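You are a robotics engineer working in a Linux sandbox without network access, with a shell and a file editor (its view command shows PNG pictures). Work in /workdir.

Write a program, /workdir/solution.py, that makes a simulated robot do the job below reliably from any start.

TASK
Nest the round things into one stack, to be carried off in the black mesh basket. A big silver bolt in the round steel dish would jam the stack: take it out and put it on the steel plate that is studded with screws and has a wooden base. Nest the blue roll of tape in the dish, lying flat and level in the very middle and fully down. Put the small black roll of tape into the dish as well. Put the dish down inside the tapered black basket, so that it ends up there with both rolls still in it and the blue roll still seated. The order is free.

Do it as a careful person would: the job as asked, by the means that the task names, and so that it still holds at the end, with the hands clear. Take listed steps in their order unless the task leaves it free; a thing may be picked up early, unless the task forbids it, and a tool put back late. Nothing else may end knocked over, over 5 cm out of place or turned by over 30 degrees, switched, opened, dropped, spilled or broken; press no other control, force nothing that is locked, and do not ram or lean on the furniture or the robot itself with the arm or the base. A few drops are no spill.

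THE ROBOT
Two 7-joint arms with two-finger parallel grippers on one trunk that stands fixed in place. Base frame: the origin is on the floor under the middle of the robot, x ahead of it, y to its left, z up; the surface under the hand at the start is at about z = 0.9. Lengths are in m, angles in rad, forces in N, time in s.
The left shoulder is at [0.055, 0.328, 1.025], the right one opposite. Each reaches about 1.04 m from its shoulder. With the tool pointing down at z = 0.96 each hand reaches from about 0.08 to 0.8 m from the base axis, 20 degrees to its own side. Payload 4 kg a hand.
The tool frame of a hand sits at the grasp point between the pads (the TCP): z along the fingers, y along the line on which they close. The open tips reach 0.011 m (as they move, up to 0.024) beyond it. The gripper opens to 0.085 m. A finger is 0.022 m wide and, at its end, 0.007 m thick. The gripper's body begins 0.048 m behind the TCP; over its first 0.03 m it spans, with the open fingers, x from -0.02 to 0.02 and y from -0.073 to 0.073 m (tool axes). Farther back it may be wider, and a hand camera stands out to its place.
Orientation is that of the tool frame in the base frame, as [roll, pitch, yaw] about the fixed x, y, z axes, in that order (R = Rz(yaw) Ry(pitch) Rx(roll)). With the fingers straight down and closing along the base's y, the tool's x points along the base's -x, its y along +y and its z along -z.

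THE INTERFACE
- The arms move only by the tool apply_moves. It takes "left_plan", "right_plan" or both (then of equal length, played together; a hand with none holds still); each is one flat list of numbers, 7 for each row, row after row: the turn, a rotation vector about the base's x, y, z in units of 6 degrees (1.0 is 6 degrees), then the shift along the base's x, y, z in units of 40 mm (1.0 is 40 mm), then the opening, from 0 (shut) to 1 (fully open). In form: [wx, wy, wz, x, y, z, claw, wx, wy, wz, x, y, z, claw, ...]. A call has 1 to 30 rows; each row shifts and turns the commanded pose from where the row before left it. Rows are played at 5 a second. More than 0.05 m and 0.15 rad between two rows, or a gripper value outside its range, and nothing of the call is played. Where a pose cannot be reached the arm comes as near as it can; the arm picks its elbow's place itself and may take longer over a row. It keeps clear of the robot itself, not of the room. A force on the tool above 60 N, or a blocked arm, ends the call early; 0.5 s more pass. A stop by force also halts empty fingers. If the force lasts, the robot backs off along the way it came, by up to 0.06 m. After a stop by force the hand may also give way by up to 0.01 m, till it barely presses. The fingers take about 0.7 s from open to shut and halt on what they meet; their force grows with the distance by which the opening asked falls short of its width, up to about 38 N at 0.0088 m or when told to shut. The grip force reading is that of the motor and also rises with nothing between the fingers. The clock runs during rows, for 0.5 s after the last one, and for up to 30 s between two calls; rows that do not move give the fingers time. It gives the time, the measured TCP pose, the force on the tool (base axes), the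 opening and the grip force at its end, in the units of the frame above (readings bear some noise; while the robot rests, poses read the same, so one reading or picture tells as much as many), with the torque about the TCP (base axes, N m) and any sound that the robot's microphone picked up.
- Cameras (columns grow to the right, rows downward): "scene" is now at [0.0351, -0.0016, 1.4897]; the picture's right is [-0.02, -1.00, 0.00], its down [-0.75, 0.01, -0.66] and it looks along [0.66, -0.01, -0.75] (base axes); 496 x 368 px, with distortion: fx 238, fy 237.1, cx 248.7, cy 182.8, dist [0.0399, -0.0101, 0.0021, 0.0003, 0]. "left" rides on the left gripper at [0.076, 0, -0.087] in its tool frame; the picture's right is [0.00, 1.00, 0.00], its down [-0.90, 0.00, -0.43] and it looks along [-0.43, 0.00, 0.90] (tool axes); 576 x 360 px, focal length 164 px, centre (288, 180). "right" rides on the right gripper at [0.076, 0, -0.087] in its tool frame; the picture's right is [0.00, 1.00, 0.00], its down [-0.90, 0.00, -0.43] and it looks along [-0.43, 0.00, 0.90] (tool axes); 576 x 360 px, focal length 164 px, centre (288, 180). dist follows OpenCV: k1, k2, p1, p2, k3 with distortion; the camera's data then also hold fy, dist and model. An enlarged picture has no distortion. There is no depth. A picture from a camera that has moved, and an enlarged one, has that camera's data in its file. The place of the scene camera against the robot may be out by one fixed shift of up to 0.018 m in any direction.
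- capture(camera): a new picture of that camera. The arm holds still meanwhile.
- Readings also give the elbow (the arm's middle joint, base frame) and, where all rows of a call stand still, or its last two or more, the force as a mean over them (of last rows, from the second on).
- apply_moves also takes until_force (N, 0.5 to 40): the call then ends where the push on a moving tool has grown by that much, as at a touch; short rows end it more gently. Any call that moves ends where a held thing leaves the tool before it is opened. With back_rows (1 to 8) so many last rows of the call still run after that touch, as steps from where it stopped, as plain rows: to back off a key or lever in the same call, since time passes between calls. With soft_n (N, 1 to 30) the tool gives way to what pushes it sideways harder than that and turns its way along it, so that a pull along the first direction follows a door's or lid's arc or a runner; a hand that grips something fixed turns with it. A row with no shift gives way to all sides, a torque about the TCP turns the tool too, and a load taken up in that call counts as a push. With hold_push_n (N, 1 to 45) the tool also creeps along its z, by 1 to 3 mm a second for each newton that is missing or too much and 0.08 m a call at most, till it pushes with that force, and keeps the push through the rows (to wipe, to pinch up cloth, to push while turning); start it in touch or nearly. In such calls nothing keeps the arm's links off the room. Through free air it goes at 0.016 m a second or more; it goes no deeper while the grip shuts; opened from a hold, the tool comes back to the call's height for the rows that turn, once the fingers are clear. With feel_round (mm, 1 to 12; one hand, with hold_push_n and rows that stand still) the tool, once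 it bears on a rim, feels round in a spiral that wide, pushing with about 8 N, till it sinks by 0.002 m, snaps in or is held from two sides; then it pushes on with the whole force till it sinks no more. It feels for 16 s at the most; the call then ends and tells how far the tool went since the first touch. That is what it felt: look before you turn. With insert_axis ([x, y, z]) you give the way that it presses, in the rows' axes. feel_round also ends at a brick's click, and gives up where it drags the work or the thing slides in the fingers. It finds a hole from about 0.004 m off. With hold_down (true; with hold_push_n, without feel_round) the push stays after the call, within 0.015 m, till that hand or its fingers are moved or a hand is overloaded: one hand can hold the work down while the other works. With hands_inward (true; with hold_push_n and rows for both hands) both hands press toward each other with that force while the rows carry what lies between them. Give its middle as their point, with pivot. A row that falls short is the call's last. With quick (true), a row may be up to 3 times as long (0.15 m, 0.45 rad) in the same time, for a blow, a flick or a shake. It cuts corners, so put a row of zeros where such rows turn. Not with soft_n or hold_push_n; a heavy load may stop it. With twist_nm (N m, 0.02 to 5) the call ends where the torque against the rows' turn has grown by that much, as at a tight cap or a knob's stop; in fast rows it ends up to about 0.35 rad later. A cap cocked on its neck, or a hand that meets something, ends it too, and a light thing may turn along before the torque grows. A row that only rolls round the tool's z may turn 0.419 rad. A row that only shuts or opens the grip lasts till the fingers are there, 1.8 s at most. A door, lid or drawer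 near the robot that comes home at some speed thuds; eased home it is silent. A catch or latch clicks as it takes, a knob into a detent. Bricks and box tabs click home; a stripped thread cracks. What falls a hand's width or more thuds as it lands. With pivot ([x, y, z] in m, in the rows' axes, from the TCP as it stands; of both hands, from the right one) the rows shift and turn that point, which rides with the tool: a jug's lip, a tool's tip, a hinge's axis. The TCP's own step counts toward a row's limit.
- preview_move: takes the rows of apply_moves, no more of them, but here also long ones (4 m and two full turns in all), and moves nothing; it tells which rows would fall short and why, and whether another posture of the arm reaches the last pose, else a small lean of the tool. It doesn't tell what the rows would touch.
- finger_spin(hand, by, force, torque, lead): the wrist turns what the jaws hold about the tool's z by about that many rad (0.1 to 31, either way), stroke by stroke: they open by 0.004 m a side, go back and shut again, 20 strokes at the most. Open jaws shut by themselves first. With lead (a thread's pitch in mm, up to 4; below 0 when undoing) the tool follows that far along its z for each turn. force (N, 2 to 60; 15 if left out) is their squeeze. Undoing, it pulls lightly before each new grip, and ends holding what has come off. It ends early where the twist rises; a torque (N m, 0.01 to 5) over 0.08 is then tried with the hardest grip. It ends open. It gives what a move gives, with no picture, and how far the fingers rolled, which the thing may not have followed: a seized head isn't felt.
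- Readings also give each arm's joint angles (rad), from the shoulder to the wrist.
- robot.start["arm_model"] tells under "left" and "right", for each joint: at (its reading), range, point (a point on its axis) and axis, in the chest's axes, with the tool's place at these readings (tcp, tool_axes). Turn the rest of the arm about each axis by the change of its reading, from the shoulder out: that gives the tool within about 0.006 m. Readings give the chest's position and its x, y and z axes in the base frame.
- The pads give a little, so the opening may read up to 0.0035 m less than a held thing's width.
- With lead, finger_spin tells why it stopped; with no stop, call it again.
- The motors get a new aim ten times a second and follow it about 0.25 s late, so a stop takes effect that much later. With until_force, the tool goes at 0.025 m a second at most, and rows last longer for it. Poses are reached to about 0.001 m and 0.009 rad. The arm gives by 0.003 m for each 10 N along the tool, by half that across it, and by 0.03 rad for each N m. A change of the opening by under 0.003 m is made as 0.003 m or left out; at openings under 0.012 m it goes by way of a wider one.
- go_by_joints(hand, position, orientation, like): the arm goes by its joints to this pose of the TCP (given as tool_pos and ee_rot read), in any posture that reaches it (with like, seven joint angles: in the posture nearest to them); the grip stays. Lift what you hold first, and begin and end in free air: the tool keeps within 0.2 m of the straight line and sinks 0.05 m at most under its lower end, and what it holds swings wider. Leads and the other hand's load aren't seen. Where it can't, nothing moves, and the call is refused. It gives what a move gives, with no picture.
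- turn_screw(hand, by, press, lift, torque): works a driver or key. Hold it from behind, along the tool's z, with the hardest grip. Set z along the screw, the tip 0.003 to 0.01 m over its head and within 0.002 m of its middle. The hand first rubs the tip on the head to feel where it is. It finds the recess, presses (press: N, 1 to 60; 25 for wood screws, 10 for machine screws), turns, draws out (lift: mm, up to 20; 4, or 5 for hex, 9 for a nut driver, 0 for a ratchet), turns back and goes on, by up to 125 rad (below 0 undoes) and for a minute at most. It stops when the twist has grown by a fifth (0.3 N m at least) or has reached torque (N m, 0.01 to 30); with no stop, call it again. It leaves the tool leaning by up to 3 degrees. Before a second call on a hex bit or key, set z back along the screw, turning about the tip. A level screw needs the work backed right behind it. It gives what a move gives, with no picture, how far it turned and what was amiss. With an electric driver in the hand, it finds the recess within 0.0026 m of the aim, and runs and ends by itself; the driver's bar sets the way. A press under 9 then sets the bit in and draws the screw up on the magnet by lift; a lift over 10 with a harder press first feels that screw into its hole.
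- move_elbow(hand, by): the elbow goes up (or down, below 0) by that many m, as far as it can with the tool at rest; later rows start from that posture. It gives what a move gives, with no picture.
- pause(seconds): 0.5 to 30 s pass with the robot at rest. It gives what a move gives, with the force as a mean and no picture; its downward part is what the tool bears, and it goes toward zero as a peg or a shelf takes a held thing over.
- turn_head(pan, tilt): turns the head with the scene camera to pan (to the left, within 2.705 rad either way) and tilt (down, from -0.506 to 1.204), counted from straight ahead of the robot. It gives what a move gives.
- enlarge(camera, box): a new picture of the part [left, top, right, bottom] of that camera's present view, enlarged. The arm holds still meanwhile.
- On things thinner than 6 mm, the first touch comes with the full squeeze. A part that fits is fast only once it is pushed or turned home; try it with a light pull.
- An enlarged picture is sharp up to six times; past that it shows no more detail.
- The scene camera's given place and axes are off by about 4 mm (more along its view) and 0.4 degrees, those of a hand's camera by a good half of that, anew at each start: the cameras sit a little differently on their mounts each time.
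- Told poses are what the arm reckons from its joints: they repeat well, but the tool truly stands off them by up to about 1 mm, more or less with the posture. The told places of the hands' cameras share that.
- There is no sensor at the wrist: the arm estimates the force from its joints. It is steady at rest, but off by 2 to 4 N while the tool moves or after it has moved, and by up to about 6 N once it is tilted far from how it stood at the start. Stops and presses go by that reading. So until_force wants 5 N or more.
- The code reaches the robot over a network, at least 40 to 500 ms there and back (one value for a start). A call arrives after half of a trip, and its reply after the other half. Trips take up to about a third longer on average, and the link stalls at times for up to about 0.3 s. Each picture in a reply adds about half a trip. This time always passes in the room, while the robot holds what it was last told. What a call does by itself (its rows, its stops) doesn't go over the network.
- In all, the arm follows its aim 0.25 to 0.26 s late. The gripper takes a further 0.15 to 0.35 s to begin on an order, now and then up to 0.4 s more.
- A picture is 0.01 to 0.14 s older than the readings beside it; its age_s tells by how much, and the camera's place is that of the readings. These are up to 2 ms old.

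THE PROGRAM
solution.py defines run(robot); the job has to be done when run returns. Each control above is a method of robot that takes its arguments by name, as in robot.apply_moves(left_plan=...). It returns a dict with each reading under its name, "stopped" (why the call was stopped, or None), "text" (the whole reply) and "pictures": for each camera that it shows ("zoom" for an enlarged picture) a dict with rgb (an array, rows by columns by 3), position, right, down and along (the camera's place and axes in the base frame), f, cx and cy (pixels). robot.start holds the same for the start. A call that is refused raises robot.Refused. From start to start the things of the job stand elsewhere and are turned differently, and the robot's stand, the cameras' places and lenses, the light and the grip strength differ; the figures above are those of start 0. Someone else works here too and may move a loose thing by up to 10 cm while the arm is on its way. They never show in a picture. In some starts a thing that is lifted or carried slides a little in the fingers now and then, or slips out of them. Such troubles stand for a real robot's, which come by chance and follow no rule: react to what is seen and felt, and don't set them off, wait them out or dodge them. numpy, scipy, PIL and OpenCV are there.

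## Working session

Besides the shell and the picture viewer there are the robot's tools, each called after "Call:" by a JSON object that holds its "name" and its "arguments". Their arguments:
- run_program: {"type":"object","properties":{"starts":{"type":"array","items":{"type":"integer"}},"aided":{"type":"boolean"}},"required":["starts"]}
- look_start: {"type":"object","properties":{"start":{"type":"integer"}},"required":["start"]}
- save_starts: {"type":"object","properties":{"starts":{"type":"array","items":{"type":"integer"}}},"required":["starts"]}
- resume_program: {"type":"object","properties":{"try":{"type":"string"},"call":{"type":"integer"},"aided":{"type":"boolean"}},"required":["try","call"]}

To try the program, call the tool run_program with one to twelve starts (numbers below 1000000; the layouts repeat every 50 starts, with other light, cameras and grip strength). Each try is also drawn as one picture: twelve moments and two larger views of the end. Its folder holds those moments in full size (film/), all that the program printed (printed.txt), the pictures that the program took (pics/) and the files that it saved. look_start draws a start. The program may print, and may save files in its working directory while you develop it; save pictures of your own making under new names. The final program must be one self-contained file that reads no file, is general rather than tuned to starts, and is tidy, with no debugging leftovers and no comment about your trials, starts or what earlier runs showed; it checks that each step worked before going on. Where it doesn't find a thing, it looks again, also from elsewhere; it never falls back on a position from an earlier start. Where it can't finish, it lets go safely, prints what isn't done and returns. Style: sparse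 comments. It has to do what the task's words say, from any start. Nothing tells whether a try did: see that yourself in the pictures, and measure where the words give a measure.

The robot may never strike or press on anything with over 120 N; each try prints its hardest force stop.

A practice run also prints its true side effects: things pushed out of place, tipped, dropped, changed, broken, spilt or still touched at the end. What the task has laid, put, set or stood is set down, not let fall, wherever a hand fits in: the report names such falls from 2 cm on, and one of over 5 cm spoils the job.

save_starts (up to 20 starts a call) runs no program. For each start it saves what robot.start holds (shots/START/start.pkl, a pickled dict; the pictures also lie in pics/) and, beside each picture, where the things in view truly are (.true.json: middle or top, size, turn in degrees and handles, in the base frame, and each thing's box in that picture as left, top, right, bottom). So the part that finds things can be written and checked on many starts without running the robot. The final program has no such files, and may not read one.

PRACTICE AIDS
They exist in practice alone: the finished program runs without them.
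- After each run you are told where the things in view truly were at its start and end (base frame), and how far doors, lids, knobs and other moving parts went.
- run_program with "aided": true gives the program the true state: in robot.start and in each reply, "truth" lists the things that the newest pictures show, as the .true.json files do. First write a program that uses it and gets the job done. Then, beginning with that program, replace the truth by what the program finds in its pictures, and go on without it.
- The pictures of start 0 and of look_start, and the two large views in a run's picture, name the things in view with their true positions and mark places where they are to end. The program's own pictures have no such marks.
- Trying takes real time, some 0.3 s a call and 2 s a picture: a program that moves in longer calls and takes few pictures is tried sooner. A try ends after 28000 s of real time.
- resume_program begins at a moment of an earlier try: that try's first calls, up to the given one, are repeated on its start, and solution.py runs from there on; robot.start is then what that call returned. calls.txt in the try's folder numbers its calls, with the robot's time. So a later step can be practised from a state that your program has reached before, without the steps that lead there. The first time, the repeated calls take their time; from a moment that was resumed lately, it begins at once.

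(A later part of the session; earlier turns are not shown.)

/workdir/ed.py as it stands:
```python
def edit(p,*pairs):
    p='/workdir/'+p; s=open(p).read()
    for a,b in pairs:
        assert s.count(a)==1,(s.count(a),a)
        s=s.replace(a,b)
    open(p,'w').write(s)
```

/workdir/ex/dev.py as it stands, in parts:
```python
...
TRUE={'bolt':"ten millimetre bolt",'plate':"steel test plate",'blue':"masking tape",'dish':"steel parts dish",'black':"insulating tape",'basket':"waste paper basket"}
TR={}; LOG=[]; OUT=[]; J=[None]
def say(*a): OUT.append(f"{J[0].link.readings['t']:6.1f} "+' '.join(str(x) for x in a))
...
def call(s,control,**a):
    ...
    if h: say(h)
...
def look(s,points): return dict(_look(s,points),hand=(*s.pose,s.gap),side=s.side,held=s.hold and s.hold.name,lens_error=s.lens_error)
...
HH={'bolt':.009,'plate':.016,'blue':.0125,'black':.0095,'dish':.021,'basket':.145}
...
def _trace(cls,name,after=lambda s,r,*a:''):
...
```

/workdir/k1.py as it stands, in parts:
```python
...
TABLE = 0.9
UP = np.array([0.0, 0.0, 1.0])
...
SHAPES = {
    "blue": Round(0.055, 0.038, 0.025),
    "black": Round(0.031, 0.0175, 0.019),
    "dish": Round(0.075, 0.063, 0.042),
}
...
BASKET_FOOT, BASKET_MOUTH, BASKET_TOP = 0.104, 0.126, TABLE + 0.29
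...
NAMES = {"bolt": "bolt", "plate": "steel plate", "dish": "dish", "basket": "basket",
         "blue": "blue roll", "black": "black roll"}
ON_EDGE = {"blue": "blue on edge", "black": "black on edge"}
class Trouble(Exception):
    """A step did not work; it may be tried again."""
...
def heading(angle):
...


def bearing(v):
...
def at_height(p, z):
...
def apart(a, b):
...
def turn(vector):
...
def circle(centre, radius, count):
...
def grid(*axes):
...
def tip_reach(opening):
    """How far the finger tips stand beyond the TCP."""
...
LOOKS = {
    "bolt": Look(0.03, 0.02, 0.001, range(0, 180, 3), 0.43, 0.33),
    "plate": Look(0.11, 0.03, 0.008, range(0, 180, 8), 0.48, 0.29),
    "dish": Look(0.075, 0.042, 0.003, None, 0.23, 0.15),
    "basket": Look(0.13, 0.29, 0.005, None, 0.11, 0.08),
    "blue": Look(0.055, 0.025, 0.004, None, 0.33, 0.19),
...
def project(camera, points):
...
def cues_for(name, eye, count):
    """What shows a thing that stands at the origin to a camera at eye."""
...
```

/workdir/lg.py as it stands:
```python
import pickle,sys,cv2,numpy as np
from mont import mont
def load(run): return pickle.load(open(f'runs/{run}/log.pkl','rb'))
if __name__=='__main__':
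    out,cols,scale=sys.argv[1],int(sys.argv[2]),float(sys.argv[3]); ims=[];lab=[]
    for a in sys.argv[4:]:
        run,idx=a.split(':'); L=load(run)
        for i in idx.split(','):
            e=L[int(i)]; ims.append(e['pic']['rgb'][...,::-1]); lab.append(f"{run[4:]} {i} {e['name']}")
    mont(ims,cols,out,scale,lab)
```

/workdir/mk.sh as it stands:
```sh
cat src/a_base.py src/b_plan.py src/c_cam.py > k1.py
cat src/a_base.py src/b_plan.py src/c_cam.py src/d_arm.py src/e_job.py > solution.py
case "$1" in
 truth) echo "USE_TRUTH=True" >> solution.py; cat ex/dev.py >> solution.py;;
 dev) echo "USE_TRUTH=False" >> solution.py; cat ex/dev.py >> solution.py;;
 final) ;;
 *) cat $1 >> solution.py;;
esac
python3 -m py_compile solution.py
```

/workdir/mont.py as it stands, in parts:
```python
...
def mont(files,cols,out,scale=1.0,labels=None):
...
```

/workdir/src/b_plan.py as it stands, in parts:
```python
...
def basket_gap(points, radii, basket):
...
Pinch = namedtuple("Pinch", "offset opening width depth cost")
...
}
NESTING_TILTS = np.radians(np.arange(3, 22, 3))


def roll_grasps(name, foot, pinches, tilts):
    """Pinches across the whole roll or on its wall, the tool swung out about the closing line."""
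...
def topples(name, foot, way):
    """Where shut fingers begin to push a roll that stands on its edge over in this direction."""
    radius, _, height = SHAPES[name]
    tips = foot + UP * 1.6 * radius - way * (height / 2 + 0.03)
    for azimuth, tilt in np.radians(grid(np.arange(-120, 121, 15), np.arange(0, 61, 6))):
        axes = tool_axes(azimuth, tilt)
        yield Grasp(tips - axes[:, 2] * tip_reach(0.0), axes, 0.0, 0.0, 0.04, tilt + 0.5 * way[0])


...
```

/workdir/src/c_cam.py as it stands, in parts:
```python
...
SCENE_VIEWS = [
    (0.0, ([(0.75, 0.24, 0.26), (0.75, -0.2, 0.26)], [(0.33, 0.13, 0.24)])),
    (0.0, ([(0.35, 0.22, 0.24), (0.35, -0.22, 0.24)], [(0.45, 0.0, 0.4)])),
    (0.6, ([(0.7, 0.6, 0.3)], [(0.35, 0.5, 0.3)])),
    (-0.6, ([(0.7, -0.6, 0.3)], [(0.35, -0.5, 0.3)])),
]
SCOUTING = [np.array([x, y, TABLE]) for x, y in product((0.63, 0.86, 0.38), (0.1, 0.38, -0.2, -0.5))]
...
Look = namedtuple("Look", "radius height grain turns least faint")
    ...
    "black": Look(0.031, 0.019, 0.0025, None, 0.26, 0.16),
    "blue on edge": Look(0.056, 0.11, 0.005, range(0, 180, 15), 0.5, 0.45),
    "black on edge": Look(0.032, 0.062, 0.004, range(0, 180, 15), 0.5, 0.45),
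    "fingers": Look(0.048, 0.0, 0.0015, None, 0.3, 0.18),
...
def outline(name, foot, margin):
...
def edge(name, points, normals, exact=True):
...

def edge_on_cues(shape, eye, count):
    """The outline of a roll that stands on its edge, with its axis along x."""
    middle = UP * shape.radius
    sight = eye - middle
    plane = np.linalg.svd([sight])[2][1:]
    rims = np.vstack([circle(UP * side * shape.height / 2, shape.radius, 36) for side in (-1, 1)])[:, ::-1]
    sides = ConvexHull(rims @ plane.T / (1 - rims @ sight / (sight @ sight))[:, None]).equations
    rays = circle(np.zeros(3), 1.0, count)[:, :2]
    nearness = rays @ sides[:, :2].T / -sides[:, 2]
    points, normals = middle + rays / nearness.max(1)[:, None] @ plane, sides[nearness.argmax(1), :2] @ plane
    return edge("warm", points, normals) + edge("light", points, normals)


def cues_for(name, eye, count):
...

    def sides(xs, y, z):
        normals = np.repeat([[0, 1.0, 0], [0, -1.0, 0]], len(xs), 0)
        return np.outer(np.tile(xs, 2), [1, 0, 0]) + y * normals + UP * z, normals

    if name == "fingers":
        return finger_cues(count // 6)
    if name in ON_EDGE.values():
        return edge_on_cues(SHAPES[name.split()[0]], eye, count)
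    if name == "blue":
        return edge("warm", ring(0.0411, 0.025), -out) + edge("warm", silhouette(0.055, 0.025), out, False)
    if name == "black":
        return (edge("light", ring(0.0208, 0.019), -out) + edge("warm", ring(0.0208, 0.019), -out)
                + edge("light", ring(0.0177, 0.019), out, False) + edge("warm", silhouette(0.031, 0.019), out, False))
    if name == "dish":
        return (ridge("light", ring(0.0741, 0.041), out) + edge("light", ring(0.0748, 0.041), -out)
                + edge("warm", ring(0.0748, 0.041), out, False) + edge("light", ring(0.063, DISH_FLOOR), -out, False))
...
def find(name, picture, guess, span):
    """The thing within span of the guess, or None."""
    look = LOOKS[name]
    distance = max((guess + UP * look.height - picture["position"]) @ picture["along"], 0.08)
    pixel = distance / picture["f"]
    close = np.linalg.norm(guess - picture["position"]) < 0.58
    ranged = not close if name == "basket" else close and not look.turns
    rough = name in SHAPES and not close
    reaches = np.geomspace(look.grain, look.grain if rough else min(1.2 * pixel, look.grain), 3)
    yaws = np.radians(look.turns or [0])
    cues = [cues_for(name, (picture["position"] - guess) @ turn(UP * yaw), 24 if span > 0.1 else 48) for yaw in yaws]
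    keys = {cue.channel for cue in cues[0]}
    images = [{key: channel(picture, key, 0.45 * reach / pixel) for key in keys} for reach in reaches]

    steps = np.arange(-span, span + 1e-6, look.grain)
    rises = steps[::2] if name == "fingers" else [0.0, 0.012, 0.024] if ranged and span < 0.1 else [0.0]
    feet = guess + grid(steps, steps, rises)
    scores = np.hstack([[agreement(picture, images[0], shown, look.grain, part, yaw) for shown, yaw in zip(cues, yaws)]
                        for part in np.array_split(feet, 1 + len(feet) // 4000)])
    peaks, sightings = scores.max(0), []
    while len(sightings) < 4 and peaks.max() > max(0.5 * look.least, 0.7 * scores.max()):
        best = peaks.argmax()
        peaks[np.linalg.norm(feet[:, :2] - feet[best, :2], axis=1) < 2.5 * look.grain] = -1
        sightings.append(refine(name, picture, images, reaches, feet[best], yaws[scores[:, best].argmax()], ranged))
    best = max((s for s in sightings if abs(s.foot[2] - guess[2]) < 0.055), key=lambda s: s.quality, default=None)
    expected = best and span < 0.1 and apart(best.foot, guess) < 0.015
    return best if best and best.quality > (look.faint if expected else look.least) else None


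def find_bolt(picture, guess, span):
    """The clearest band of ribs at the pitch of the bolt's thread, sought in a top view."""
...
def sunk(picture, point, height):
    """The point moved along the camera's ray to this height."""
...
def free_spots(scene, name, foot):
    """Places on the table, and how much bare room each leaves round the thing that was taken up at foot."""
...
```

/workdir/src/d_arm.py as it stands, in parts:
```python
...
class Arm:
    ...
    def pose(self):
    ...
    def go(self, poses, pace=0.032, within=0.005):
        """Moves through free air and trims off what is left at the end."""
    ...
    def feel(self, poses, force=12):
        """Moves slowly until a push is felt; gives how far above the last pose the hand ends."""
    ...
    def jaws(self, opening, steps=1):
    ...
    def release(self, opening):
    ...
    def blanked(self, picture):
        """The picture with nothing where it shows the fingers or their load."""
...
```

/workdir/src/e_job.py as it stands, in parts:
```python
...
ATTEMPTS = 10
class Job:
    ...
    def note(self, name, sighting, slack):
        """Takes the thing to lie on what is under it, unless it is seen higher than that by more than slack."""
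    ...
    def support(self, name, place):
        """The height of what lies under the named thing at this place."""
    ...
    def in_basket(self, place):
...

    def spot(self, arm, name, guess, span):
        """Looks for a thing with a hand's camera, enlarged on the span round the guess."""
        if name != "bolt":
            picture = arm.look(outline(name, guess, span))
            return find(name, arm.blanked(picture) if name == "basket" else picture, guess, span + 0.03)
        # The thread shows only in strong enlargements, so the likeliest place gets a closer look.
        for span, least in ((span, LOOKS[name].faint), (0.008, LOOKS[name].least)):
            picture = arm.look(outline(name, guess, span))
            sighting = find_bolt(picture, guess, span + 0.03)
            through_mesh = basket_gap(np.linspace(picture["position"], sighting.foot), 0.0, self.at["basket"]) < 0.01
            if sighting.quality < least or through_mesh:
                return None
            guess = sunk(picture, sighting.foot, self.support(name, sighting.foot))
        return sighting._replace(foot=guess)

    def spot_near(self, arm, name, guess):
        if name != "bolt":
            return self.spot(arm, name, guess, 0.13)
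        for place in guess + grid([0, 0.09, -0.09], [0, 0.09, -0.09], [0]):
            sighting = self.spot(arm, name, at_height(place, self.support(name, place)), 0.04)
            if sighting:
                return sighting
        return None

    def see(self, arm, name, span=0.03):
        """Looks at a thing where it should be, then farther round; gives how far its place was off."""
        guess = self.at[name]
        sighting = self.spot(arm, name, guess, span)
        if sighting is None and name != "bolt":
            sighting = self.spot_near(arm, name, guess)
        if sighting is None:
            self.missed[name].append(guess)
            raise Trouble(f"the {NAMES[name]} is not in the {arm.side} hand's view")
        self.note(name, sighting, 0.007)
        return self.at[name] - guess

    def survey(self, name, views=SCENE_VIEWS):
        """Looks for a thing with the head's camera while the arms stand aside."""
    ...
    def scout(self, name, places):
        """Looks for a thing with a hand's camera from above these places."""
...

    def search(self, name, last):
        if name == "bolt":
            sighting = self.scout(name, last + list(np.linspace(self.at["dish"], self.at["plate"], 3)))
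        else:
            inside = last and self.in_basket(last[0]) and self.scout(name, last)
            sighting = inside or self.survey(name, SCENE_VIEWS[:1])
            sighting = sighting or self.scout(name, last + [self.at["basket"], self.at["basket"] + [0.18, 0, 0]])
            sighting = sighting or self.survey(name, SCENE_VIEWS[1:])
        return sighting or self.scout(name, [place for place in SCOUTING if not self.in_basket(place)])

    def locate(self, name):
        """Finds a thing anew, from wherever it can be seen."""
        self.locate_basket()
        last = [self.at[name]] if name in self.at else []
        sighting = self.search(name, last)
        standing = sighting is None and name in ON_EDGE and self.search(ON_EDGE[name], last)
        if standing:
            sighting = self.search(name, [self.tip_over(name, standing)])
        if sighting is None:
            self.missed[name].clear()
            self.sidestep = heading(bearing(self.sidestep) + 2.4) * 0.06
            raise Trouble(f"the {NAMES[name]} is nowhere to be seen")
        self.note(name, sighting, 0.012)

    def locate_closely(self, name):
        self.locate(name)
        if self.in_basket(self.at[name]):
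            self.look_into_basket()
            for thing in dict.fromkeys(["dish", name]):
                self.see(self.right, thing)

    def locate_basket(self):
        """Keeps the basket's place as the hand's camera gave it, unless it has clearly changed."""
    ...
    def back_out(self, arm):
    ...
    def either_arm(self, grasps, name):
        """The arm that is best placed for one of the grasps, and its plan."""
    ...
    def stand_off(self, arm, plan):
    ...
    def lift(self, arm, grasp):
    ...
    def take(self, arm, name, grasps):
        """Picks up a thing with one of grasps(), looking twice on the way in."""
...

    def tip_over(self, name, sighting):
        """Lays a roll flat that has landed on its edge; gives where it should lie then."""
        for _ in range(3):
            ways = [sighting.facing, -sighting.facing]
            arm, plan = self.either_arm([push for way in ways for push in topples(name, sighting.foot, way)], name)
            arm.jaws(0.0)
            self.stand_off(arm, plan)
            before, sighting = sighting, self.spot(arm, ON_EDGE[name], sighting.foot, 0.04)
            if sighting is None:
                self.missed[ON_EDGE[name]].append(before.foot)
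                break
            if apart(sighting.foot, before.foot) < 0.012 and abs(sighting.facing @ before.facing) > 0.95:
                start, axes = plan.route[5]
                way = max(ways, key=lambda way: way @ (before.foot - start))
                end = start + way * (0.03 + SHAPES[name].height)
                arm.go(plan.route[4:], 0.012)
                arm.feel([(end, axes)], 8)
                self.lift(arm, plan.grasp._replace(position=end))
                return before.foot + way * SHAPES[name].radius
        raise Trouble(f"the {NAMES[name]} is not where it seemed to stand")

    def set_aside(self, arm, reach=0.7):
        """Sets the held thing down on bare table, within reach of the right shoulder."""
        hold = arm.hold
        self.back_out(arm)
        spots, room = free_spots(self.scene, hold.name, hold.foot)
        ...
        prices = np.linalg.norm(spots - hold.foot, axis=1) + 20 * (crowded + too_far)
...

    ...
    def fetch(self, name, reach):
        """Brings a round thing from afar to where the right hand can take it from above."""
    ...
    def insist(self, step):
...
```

View /workdir/v/a.png

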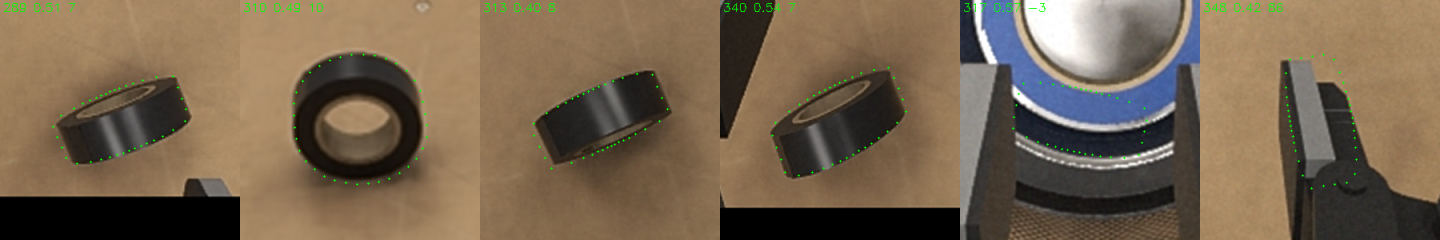

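```bash
cd /workdir; python3 - <<'E'
from ed import edit
edit('src/c_cam.py',
 ('''    rough = name in SHAPES and not close
''','''    rough = name in ON_EDGE.values() or (name in SHAPES and not close)
'''),
 ('"blue on edge": Look(0.056, 0.11, 0.005, range(0, 180, 15), 0.5, 0.45)','"blue on edge": Look(0.056, 0.11, 0.004, range(0, 180, 10), 0.55, 0.5)'),
 ('"black on edge": Look(0.032, 0.062, 0.004, range(0, 180, 15), 0.5, 0.45)','"black on edge": Look(0.032, 0.062, 0.003, range(0, 180, 12), 0.55, 0.5)'))
edit('src/e_job.py',('''            return find(name, arm.blanked(picture) if name == "basket" else picture, guess, span + 0.03)
''','''            black_like_fingers = name == "basket" or name in ON_EDGE.values()
            return find(name, arm.blanked(picture) if black_like_fingers else picture, guess, span + 0.03)
'''))
E
cat > ex/e_edge.py <<'E'

for k in ('blue','black'): HH[ON_EDGE[k]]=SHAPES[k].radius; TRUE[ON_EDGE[k]]=TRUE[k]
def stand(j,name,rng):
    j.locate(name)
    p=Pinch(*( (0.046,0.044,0.02,0.017,0.) if name=='blue' else (0.0228,0.03,0.0165,0.0105,0.)))
    def grasps():
        for g in roll_grasps(name,j.at[name],[p,p._replace(offset=-p.offset)],[0.0]):
            ax=turn(g.axes[:,1]*np.radians(-22))@g.axes
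            yield g._replace(axes=ax,position=g.position+(g.axes[:,2]-ax[:,2])*tip_reach(g.width)+UP*.002)
    try: arm,_=j.either_arm(list(grasps()),name)
    except Trouble:
        j.fetch(name,.55); arm,_=j.either_arm(list(grasps()),name)
    j.take(arm,name,lambda: list(grasps())); h=arm.hold; j.back_out(arm)
    spots,room=free_spots(j.scene,name,h.foot)
    ok=(room>.06)&(np.linalg.norm(spots-j.at['basket'],axis=1)>.25)&(spots[:,0]>.6)&(spots[:,0]<.88)&(spots[:,1]>j.at['basket'][1])
    R=turn(h.grasp.axes[:,1]*np.pi/2); mid=h.foot+UP*SHAPES[name].height/2; opts=[]
    for s in spots[rng.choice(np.flatnonzero(ok),4)]:
        for a in np.radians(np.arange(0,360,10)):
            W=turn(UP*a)@R
            opts.append(h.grasp._replace(position=s+UP*(SHAPES[name].radius+.001)+W@(h.grasp.position-mid),axes=W@h.grasp.axes,opening=h.grasp.width,cost=rng.uniform(0,2)))
    plan=j.plan(arm,opts,name); j.stand_off(arm,plan); pos,ax=plan.grasp[:2]
    arm.feel([plan.route[4],(pos-UP*.003,ax)],6); arm.release(h.grasp.opening)
    arm.go([(arm.pose[0]-ax[:,2]*.05+UP*.02,ax)],.008); j.link.call('pause',seconds=2); j.link.call('capture',camera=arm.side)
    t=TR[name]; say('STOOD',name,t['centre'],t['yaw'],t['tilt']); j.at[name]=at_height(np.array(t['centre'])+np.r_[rng.uniform(-.08,.08,2),0],TABLE)
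_trace(Job,'tip_over',lambda s,r,*a:f'{r}')
def work(j):
    j.insist(j.get_ready); j.locate('plate'); j.locate('dish'); rng=np.random.default_rng(int(j.at['plate'][0]*1e5))
    for name in ('black','blue','black','blue'):
        if j.insist(lambda: stand(j,name,rng)):
            j.insist(lambda: j.locate(name)); j.link.call('capture',camera='scene')
            t=TR[name]; say('AFTER',name,j.at[name],t['centre'],t['tilt'])
Job.work=work; ATTEMPTS=3
E
(echo "USE_TRUTH=False"; cat ex/dev.py ex/e_edge.py) > ex/t_edge.py; sh mk.sh ex/t_edge.py
```

```text
(no output)
```

Call:
{"name": "run_program", "arguments": {"starts": [301,12], "aided": true}}

```text
start 301: the program crashed; ended at 210 s after 87 calls; force stops 0; side effects: insulating tape was dropped, not set down; insulating tape was let fall 9 cm into its place; picture: runs/039_start301/film.png
truly, at the start (base frame, m): ten millimetre bolt middle [0.68, 0.09, 0.923], turned 90.0 degrees; steel test plate middle [0.362, 0.078, 0.916], turned -87.0 degrees; masking tape middle [0.865, 0.221, 0.912], turned -59.0 degrees; steel parts dish middle [0.68, 0.09, 0.921], turned 90.0 degrees; insulating tape middle [0.851, 0.002, 0.909], turned -126.0 degrees; waste paper basket middle [0.673, -0.226, 1.045], turned -175.0 degrees; gauge spindle middle [0.39, 0.409, 0.937], turned to 0.0 degrees (shut 0.0, open 122.0); red peak hand middle [0.384, 0.402, 0.932], turned to 0.0 degrees (shut 0.0, open 124.0); torque gauge middle [0.39, 0.41, 0.915], turned 90.0 degrees; purple case lid middle [0.383, -0.278, 0.909], turned to 190.6 degrees (shut 0.0, open 191.0); extension bar middle [0.323, -0.195, 0.932], turned -90.0 degrees; back cover screw middle [0.322, -0.502, 0.941], turned 90.0 degrees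; ratchet collar middle [0.227, -0.308, 0.917], turned to -0.0 degrees (shut -24.0, open 24.0); ratchet screwdriver middle [0.223, -0.369, 0.916], turned -3.0 degrees; magnetic bit holder middle [0.229, -0.261, 0.919], turned to -0.0 degrees (shut 0.0, open 360.0); seven millimetre socket middle [0.348, -0.167, 0.923], turned 79.0 degrees
truly, at the end (base frame, m): ten millimetre bolt middle [0.68, 0.09, 0.923], turned 90.0 degrees; steel test plate middle [0.362, 0.078, 0.916], turned -87.0 degrees; masking tape middle [0.576, -0.006, 0.912], turned -39.0 degrees; steel parts dish middle [0.68, 0.09, 0.921], turned 90.0 degrees; insulating tape middle [0.723, 0.276, 0.909], turned 142.0 degrees; waste paper basket middle [0.673, -0.226, 1.045], turned -175.0 degrees; box cover plate middle [0.35, -0.55, 0.941], turned 90.0 degrees; front cover screw middle [0.378, -0.598, 0.941], turned 90.0 degrees; die-cast box middle [0.35, -0.55, 0.92], turned 90.0 degrees; gauge spindle middle [0.39, 0.409, 0.937], turned to 0.0 degrees (shut 0.0, open 122.0); red peak hand middle [0.384, 0.402, 0.932], turned to 0.0 degrees (shut 0.0, open 124.0); torque gauge middle [0.39, 0.41, 0.915], turned 90.0 degrees; ratchet screwdriver middle [0.223, -0.369, 0.916], turned -3.0 degrees; ten millimetre nut middle [0.6, 0.515, 0.904], turned 90.0 degrees; ten millimetre washer middle [0.63, 0.565, 0.901], turned 115.0 degrees; ratchet collar middle [0.227, -0.308, 0.917], turned to -0.0 degrees (shut -24.0, open 24.0)
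truly, parts that move: gauge spindle turns from 0 (shut) to 122 (open) degrees: 0 at the start, 0 to 0 on the way, 0 at the end; red peak hand turns from 0 (shut) to 124 (open) degrees: 0 at the start, 0 to 0 on the way, 0 at the end; purple case lid turns from 0 (shut) to 191 (open) degrees: 190.6 at the start, 190.6 to 190.6 on the way, 190.6 at the end; ratchet collar turns from -24 (shut) to 24 (open) degrees: -0 at the start, -0 to -0 on the way, -0 at the end; magnetic bit holder turns from 0 (shut) to 360 (open) degrees: -0 at the start, -0 to -0 on the way, -0 at the end; clear bit cover turns from 0 (shut) to 200 (open) degrees: 200 at the start, 200 to 200 on the way, 200 at the end
Not done: the bolt is not on the steel plate
Not done: the dish is not in the basket
Not done: the blue roll is not seated in the middle of the dish
Not done: the black roll is not in the dish
Traceback (most recent call last):
  File "solution.py", line 1645, in run
    try: j.do()
         ~~~~^^
  File "solution.py", line 1584, in do
    self.work()
    ~~~~~~~~~^^
  File "solution.py", line 1679, in work
    if j.insist(lambda: stand(j,name,rng)):
       ~~~~~~~~^^^^^^^^^^^^^^^^^^^^^^^^^^^
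  File "solution.py", line 1551, in insist
    step()
    ~~~~^^
  File "solution.py", line 1679, in <lambda>
    if j.insist(lambda: stand(j,name,rng)):
                        ~~~~~^^^^^^^^^^^^
  File "solution.py", line 1667, in stand
    for s in spots[rng.choice(np.flatnonzero(ok),4)]:
                   ~~~~~~~~~~^^^^^^^^^^^^^^^^^^^^^^
  File "numpy/random/_generator.pyx", line 869, in numpy.random._generator.Generator.choice
ValueError: a cannot be empty unless no samples are taken

start 12: the program ran to its end; ended at 1106 s after 481 calls; force stops 0; side effects: masking tape tipped; insulating tape was dropped, not set down; insulating tape was let fall 18 cm into its place; picture: runs/039_start12/film.png
truly, at the start (base frame, m): ten millimetre bolt middle [0.63, 0.04, 0.923], turned 90.0 degrees; steel test plate middle [0.198, -0.003, 0.916], turned -90.0 degrees; masking tape middle [0.8, 0.236, 0.912], turned -8.0 degrees; steel parts dish middle [0.63, 0.04, 0.921], turned 90.0 degrees; insulating tape middle [0.811, -0.167, 0.909], turned 166.0 degrees; waste paper basket middle [0.616, -0.32, 1.045], turned 173.0 degrees; gauge spindle middle [0.34, 0.359, 0.937], turned to 0.0 degrees (shut 0.0, open 122.0); red peak hand middle [0.334, 0.352, 0.932], turned to 0.0 degrees (shut 0.0, open 124.0); torque gauge middle [0.34, 0.36, 0.915], turned 90.0 degrees; purple case lid middle [0.333, -0.328, 0.909], turned to 190.6 degrees (shut 0.0, open 191.0); extension bar middle [0.273, -0.245, 0.932], turned -90.0 degrees; screwdriver set case middle [0.335, -0.226, 0.919], turned 90.0 degrees; seven millimetre socket middle [0.298, -0.217, 0.923], turned 79.0 degrees; hex bit middle [0.426, -0.189, 0.925], turned 90.0 degrees;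 eight millimetre socket middle [0.298, -0.201, 0.923], turned 116.0 degrees; six millimetre socket middle [0.272, -0.217, 0.923], turned 92.0 degrees
truly, at the end (base frame, m): ten millimetre bolt middle [0.622, 0.039, 0.923], turned 103.0 degrees; steel test plate middle [0.198, -0.003, 0.916], turned -90.0 degrees; masking tape middle [0.762, 0.342, 0.954], turned 81.0 degrees; steel parts dish middle [0.63, 0.04, 0.921], turned 90.0 degrees; insulating tape middle [0.657, 0.053, 0.923], turned 13.0 degrees; waste paper basket middle [0.625, -0.408, 1.045], turned 172.0 degrees; gauge spindle middle [0.34, 0.359, 0.937], turned to 0.0 degrees (shut 0.0, open 122.0); red peak hand middle [0.334, 0.352, 0.932], turned to 0.0 degrees (shut 0.0, open 124.0); torque gauge middle [0.34, 0.36, 0.915], turned 90.0 degrees; ten millimetre nut middle [0.55, 0.465, 0.904], turned 90.0 degrees; ten millimetre washer middle [0.58, 0.515, 0.901], turned 115.0 degrees; ratchet screwdriver middle [0.173, -0.419, 0.916], turned -3.0 degrees; ratchet collar middle [0.177, -0.358, 0.917], turned to -0.0 degrees (shut -24.0, open 24.0); box cover plate middle [0.3, -0.6, 0.941], turned 90.0 degrees; purple case lid middle [0.333, -0.328, 0.909], turned to 190.6 degrees (shut 0.0, open 191.0); magnetic bit holder middle [0.179, -0.311, 0.919], turned to -0.0 degrees (shut 0.0, open 360.0)
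truly, parts that move: gauge spindle turns from 0 (shut) to 122 (open) degrees: 0 at the start, 0 to 0 on the way, 0 at the end; red peak hand turns from 0 (shut) to 124 (open) degrees: 0 at the start, 0 to 0 on the way, 0 at the end; purple case lid turns from 0 (shut) to 191 (open) degrees: 190.6 at the start, 190.6 to 190.6 on the way, 190.6 at the end; ratchet collar turns from -24 (shut) to 24 (open) degrees: -0 at the start, -0 to -0 on the way, -0 at the end; clear bit cover turns from 0 (shut) to 200 (open) degrees: 200 at the start, 200 to 200 on the way, 200 at the end; magnetic bit holder turns from 0 (shut) to 360 (open) degrees: -0 at the start, -0 to -0 on the way, -0 at the end
Setback: the blue roll is not where it seemed to stand
Setback: the blue roll is nowhere to be seen
Setback: the blue roll is not where it seemed to stand
Setback: the blue roll is not where it seemed to stand
Setback: the blue roll is not where it seemed to stand
Setback: the blue roll is not where it seemed to stand
Not done: the bolt is not on the steel plate
Not done: the dish is not in the basket
Not done: the blue roll is not seated in the middle of the dish
Not done: the black roll is not in the dish
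```

```bash
cd /workdir; grep -vE "basket [SH]|plate S|dish S|check_hold|fingers S" runs/039_start301/trace.txt | cut -c1-120 | head -24; echo; grep -vE "basket [SH]|plate S|dish S|check_hold|fingers S|(blue|black) H None" runs/039_start12/trace.txt | cut -c1-125 | sed -n 1,75p
```

```text
  34.7 find 16 black S [0.841  0.0063 0.9   ] 0.5 | err [-10.    4.3   0.5] 0
  34.7 find 17 black S [0.8406 0.0063 0.9   ] 0.5 | err [-10.4   4.3   0.5] 0
  45.2 stand_off left az -28 tilt 33 o 0.085 price -0.91
  45.2 find 18 black H [0.8508 0.0013 0.8972] 0.76 | err [-0.2 -0.7 -2.3] 0
  49.8 find 19 black H [0.8509 0.0014 0.8977] 0.77 | err [-0.1 -0.6 -1.8] 0
  52.6 feel left short 0.0008 F [-1.  -0.4  0.8] o 0.085
  54.3 pinch black o 0.0614 34.7
  65.8 stand_off left az -48 tilt 33 o 0.062 price 2.79
  71.1 feel left short 0.0042 F [-1.2  0.5  8.4] o 0.0614
  84.5 stand_off left az -92 tilt 22 o 0.030 price -1.25
  84.5 find 20 black H [ 0.551  -0.0225  0.8985] 0.66 | err [-1.  -1.5 -1. ] 0
  87.5 find 21 black H [ 0.5512 -0.0227  0.898 ] 0.6 | err [-0.8 -1.7 -1.5] 0
  90.2 feel left short -0.0007 F [-0.2 -0.8  1.2] o 0.03
  92.3 pinch black o 0.0178 34.5
 103.6 stand_off left az -12 tilt 68 o 0.017 price -1.29
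 108.3 feel left short -0.0004 F [-3.1  0.3  1.1] o 0.0178
 116.3 STOOD black [0.687, 0.396, 0.962] 98.0 68
 127.4 find 24 black S [0.7125 0.2773 0.9   ] 0.53 | err [-10.5   1.3   0.5] 0
 127.4 AFTER black [0.7125 0.2773 0.9   ] [0.723, 0.276, 0.909] 0
 127.4 find 28 blue S [0.8538 0.2237 0.9   ] 0.83 | err [-11.2   2.7   0.5] 0
 137.8 stand_off left az -8 tilt 27 o 0.044 price -1.04
 137.8 find 30 blue H [0.8649 0.2207 0.8995] 0.78 | err [-0.1 -0.3 -0. ] 0
 140.7 find 31 blue H [0.8651 0.2207 0.8997] 0.72 | err [ 0.1 -0.3  0.2] 0
 143.7 feel left short 0.0002 F [-1.5 -1.3  1.2] o 0.0444

  38.6 find 19 black S [ 0.8009 -0.1658  0.9   ] 0.52 | err [-10.1   1.2   0.5] 0
  52.2 stand_off right az 0 tilt 21 o 0.085 price -1.10
  52.2 find 20 black H [ 0.8123 -0.1665  0.8959] 0.76 | err [ 1.3  0.5 -3.6] 0
  55.5 find 21 black H [ 0.8121 -0.1666  0.8956] 0.77 | err [ 1.1  0.4 -3.9] 0
  58.4 feel right short -0.0002 F [-1.3  1.2 -1. ] o 0.085
  60.9 pinch black o 0.06 41.7
  70.9 stand_off right az 30 tilt 21 o 0.062 price -0.77
  76.1 feel right short 0.0021 F [-2.  -0.9  2.3] o 0.06
 100.5 stand_off left az -80 tilt 22 o 0.030 price -1.28
 100.5 find 22 black H [ 0.5807 -0.1731  0.8976] 0.66 | err [ 1.7 -2.1 -1.9] 0
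 105.7 find 23 black H [ 0.5804 -0.1731  0.8976] 0.6 | err [ 1.4 -2.1 -1.9] 0
 108.5 feel left short -0.0002 F [0.5 0.8 0.5] o 0.0304
 110.5 pinch black o 0.0175 41.2
 124.6 stand_off left az -50 tilt 68 o 0.017 price -1.27
 129.4 feel left short -0.0003 F [ 0.   0.8 -0.8] o 0.0171
 137.8 STOOD black [0.607, 0.255, 0.961] 48.0 68
 142.3 ['heard: thud']
 149.3 find 26 black S [0.6223 0.1642 0.9   ] 0.57 | err [-5.7 -3.8  0.5] 0
 149.3 AFTER black [0.6223 0.1642 0.9   ] [0.628, 0.168, 0.909] 0
 149.3 find 30 blue S [0.79  0.231 0.9  ] 0.85 | err [-10.   -5.    0.5] 0
 160.3 stand_off left az 60 tilt 22 o 0.044 price -1.24
 160.3 find 32 blue H [0.8013 0.2371 0.8997] 0.86 | err [1.3 1.1 0.2] 0
 163.2 stand_off left az 60 tilt 22 o 0.044 price -1.24
 163.2 find 33 blue H [0.8017 0.2373 0.8997] 0.86 | err [1.7 1.3 0.2] 0
 166.2 find 34 blue H [0.8017 0.2375 0.8994] 0.78 | err [ 1.7  1.5 -0.1] 0
 169.2 feel left short -0.0005 F [ 0.4 -2.  -0.3] o 0.0441
 171.2 pinch blue o 0.0186 41.8
 181.7 stand_off left az -10 tilt 68 o 0.020 price -1.53
 186.7 feel left short -0.0001 F [-0.6  0.3  0.6] o 0.0186
 194.9 STOOD blue [0.762, 0.342, 0.954] 81.0 90
 313.3 find 58 blue on edge S [0.749  0.3332 0.9   ] 0.74 | err [-13.   -8.8   1. ] 90
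 322.2 stand_off left az 0 tilt 18 o 0.000 price -1.62
 322.2 find 60 blue on edge H None None | err [0.762, 0.342, 0.954] 90
 322.2 PRINT Setback: the blue roll is not where it seemed to stand
 438.6 find 84 blue on edge S [0.749  0.3333 0.9   ] 0.74 | err [-13.   -8.7   1. ] 90
 445.3 find 86 blue on edge H None None | err [0.762, 0.342, 0.954] 90
 455.2 find 88 blue on edge H None None | err [0.762, 0.342, 0.954] 90
 458.9 find 89 blue on edge H None None | err [0.762, 0.342, 0.954] 90
 467.4 find 92 blue on edge S [0.751  0.3328 0.9   ] 0.74 | err [-11.   -9.2   1. ] 90
 476.6 find 94 blue on edge H None None | err [0.762, 0.342, 0.954] 90
 480.8 find 95 blue on edge H None None | err [0.762, 0.342, 0.954] 90
 487.2 find 96 blue on edge H None None | err [0.762, 0.342, 0.954] 90
 492.7 find 97 blue on edge H None None | err [0.762, 0.342, 0.954] 90
 496.9 find 98 blue on edge H None None | err [0.762, 0.342, 0.954] 90
 503.1 find 99 blue on edge H None None | err [0.762, 0.342, 0.954] 90
 517.4 find 100 blue on edge H None None | err [0.762, 0.342, 0.954] 90
 528.4 find 101 blue on edge H None None | err [0.762, 0.342, 0.954] 90
 532.6 find 102 blue on edge H None None | err [0.762, 0.342, 0.954] 90
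 538.5 find 103 blue on edge H None None | err [0.762, 0.342, 0.954] 90
 551.4 find 104 blue on edge H None None | err [0.762, 0.342, 0.954] 90
 551.4 PRINT Setback: the blue roll is nowhere to be seen
 658.4 find 128 blue on edge S [0.7487 0.3331 0.9   ] 0.74 | err [-13.3  -8.9   1. ] 90
 664.9 find 130 blue on edge H [0.7607 0.345  0.9   ] 0.61 | err [-1.3  3.   1. ] 90
 668.0 stand_off left az 0 tilt 24 o 0.000 price -1.57
 668.0 find 131 blue on edge H None None | err [0.762, 0.342, 0.954] 90
 668.0 PRINT Setback: the blue roll is not where it seemed to stand
 668.0 AFTER blue [0.8204 0.3382 0.9   ] [0.762, 0.342, 0.954] 90
 675.6 find 134 black S [0.6222 0.1642 0.9   ] 0.57 | err [-5.8 -3.8  0.5] 0
 684.1 stand_off left az -84 tilt 22 o 0.030 price -1.24
 684.1 find 136 black H [0.6302 0.1656 0.897 ] 0.65 | err [ 2.2 -2.4 -2.5] 0
 687.1 find 137 black H [0.6299 0.1659 0.8973] 0.6 | err [ 1.9 -2.1 -2.2] 0
 689.9 feel left short -0.0010 F [-0.7 -0.7 -1.3] o 0.03
 691.9 pinch black o 0.0171 41.7
 705.1 stand_off left az -84 tilt 68 o 0.017 price -1.16
 709.9 feel left short 0.0003 F [ 1.8  0.7 -1.3] o 0.0167
 718.0 STOOD black [0.752, -0.066, 0.966] -120.0 68
 728.3 ['heard: thud']
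 728.3 find 140 black S [0.6656 0.0521 0.9   ] 0.57 | err [  8.6  -0.9 -13.5] 0
 728.3 find 141 black S [0.6658 0.0521 0.9   ] 0.57 | err [  8.8  -0.9 -13.5] 0
 728.3 AFTER black [0.6656 0.0521 0.914 ] [0.657, 0.053, 0.923] 0
 840.1 find 165 blue on edge S [0.7489 0.333  0.9   ] 0.74 | err [-13.1  -9.    1. ] 90
 846.6 find 167 blue on edge H [0.7611 0.3454 0.9   ] 0.61 | err [-0.9  3.4  1. ] 90
 851.8 stand_off left az 0 tilt 24 o 0.000 price -1.57
 851.8 find 168 blue on edge H None None | err [0.762, 0.342, 0.954] 90
 851.8 PRINT Setback: the blue roll is not where it seemed to stand
```

```bash
cd /workdir; cat > t24.py <<'E'
import cv2,sys,numpy as np,k1
from k1 import *
from lg import load
from mont import mont
for n in ON_EDGE.values(): k1.LOOKS[n]=k1.LOOKS[n]._replace(least=.1,faint=.1)
ims=[];lab=[]; L=load(sys.argv[1])
for i in sys.argv[2].split(','):
    e=L[int(i)]; p=e['pic']; s=find(e['name'],p,e['guess'],e['span']+.03*('hand' in p))
    im=np.nan_to_num(p['rgb'][...,::-1],nan=0).astype(np.uint8).copy()
    if s:
        yaw=bearing(s.facing); c=cues_for(e['name'],(p['position']-s.foot)@turn(UP*yaw),48)[0]
        for q in project(p,s.foot+c.points@turn(UP*yaw).T): cv2.circle(im,tuple(int(x) for x in q),2,(0,255,0),-1)
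    ims.append(im); lab.append(f'{i} '+(f'{s.quality:.2f} {np.degrees(yaw):.0f}' if s else ''))
mont(ims,3,'v/a.png',.7,lab)
E
python3 t24.py 039_start12 58,60,86,88,130,131
```

```text
(no output)
```

View /workdir/v/a.png

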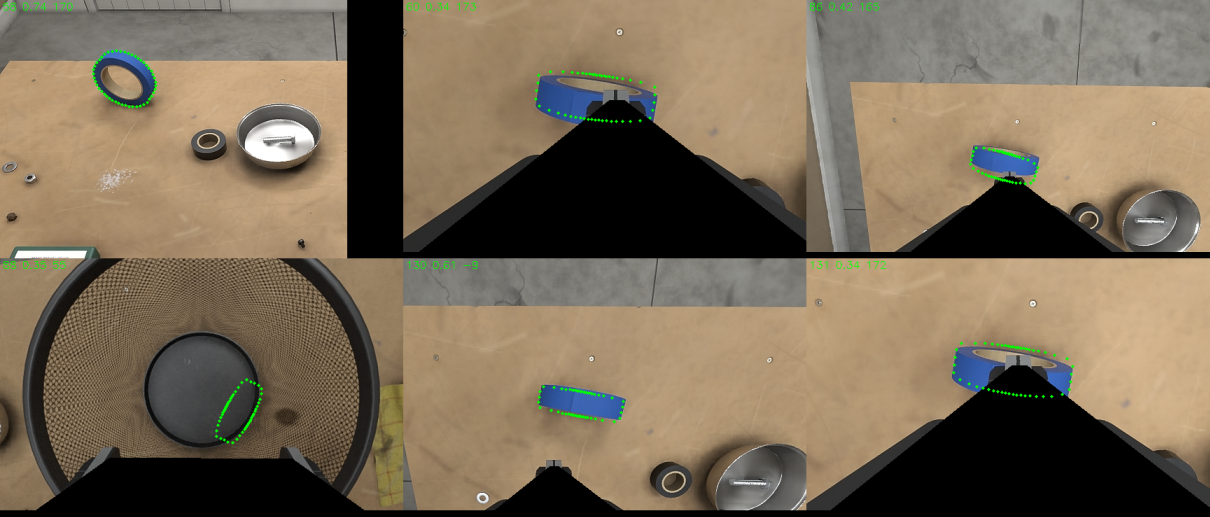

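```bash
cd /workdir; python3 - <<'E'
from ed import edit
s=open('src/e_job.py').read()
a=s.index('    def tip_over(self'); b=s.index('    def set_aside(self')
c=s.index('    def search(self'); d=s.index('    def locate_closely(self')
e=s.index('    def spot(self'); f=s.index('    def see(self')
edit('src/e_job.py',
 (s[a:b],'''    def tip_over(self, name, last):
        """Lays a roll flat if it has landed on its edge; gives the places to look for it then."""
        hint = self.survey(ON_EDGE[name])
        places = ([hint.foot] if hint else []) + last + SCOUTING
        standing = self.scout(ON_EDGE[name], [place for place in places if not self.in_basket(place)])
        if standing is None:
            return []
        foot, ways = standing.foot, (standing.facing, -standing.facing)
        arm, plan = self.either_arm([push for way in ways for push in topples(name, foot, way)], name)
        start, axes = plan.route[5]
        way = max(ways, key=lambda way: way @ (foot - start - axes[:, 2] * tip_reach(0.0)))
        end = start + way * (RUN_UP + SHAPES[name].height)
        arm.jaws(0.0)
        self.stand_off(arm, plan)
        arm.feel(plan.route[4:] + [(end, axes)], 8)
        self.lift(arm, plan.grasp._replace(position=arm.pose[0]))
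        return [foot + way * SHAPES[name].radius]

'''),
 (s[c:d],'''    def locate(self, name):
        """Finds a thing anew, from wherever it can be seen."""
        self.locate_basket()
        last = [self.at[name]] if name in self.at else []
        if name == "bolt":
            sighting = self.scout(name, last + list(np.linspace(self.at["dish"], self.at["plate"], 3)))
        else:
            inside = last and self.in_basket(last[0]) and self.scout(name, last)
            sighting = inside or self.survey(name, SCENE_VIEWS[:1])
            sighting = sighting or self.scout(name, last + [self.at["basket"], self.at["basket"] + [0.18, 0, 0]])
            sighting = sighting or self.survey(name, SCENE_VIEWS[1:])
        sighting = sighting or self.scout(name, [place for place in SCOUTING if not self.in_basket(place)])
        if sighting is None and name in ON_EDGE:
            sighting = self.scout(name, self.tip_over(name, last))
        if sighting is None:
            self.missed[name].clear()
            self.sidestep = heading(bearing(self.sidestep) + 2.4) * 0.06
            raise Trouble(f"the {NAMES[name]} is nowhere to be seen")
        self.note(name, sighting, 0.012)

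'''),
 (s[e:f],'''    def spot(self, arm, name, guess, span):
        """Looks for a thing with a hand's camera, enlarged on the span round the guess."""
        if name == "bolt":
            return self.spot_bolt(arm, guess, span)
        picture, on_edge = arm.look(outline(name, guess, span)), name in ON_EDGE.values()
        sighting = find(name, arm.blanked(picture) if on_edge or name == "basket" else picture, guess, span + 0.03)
        return None if sighting and on_edge and apart(sighting.foot, self.at["basket"]) < BASKET_MOUTH else sighting

    def spot_bolt(self, arm, guess, span):
        """The thread shows only in strong enlargements, so the likeliest place gets a closer look."""
        for span, least in ((span, LOOKS["bolt"].faint), (0.008, LOOKS["bolt"].least)):
            picture = arm.look(outline("bolt", guess, span))
            sighting = find_bolt(picture, guess, span + 0.03)
            through_mesh = basket_gap(np.linspace(picture["position"], sighting.foot), 0.0, self.at["basket"]) < 0.01
            if sighting.quality < least or through_mesh:
                return None
            guess = sunk(picture, sighting.foot, self.support("bolt", sighting.foot))
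        return sighting._replace(foot=guess)

    def spot_near(self, arm, name, guess):
        if name != "bolt" and name not in ON_EDGE.values():
            return self.spot(arm, name, guess, 0.13)
        for place in guess + grid([0, 0.09, -0.09], [0, 0.09, -0.09], [0]):
            sighting = self.spot(arm, name, at_height(place, self.support(name, place)), 0.04)
            if sighting:
                return sighting
        return None

'''))
edit('src/b_plan.py',('(height / 2 + 0.03)','(height / 2 + RUN_UP)'),
 ('NESTING_TILTS = np.radians(np.arange(3, 22, 3))\n','NESTING_TILTS = np.radians(np.arange(3, 22, 3))\nRUN_UP = 0.03\n'))
edit('src/c_cam.py',
 ('''    sides = ConvexHull(rims @ plane.T / (1 - rims @ sight / (sight @ sight))[:, None]).equations
    rays = circle(np.zeros(3), 1.0, count)[:, :2]
''','''    flat = rims @ plane.T / (1 - rims @ sight / (sight @ sight))[:, None]
    sides = ConvexHull(flat).equations
    rays = circle(np.zeros(3), 1.0, count)[:, :2] @ np.linalg.cholesky(np.cov(flat.T)).T
'''),
 ('def edge_on_cues(shape, eye, count):','def edge_on_cues(name, eye, count):'),
 ('''    middle = UP * shape.radius
''','''    radius, _, height = SHAPES[name]
    middle = UP * radius
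'''),
 ('circle(UP * side * shape.height / 2, shape.radius, 36)','circle(UP * side * height / 2, radius, 36)'),
 ('''    return edge("warm", points, normals) + edge("light", points, normals)
''','''    return edge("warm", points, normals) + (edge("light", points, normals) if name == "black" else [])
'''),
 ('edge_on_cues(SHAPES[name.split()[0]], eye, count)','edge_on_cues(name.split()[0], eye, count)'))
edit('ex/e_edge.py',
 ("(0.0228,0.03,0.0165,0.0105,0.)","(0.0,0.085,0.062,0.013,0.)"),
 ("ok=(room>.06)&","ok=(room>.025)&"),
 ("arm.release(h.grasp.opening)\n","arm.jaws(h.grasp.opening,6); arm.hold=None\n"),
 ("j.insist(j.get_ready); j.locate('plate'); j.locate('dish');","j.insist(j.get_ready); j.insist(j.move_bolt); j.insist(j.move_dish);"))
E
sh mk.sh ex/t_edge.py; (echo "USE_TRUTH=False"; cat ex/dev.py ex/e_edge.py) > ex/t_edge.py; sh mk.sh ex/t_edge.py; python3 t24.py 039_start12 58,60,86,88,130,131
```

```text
(no output)
```

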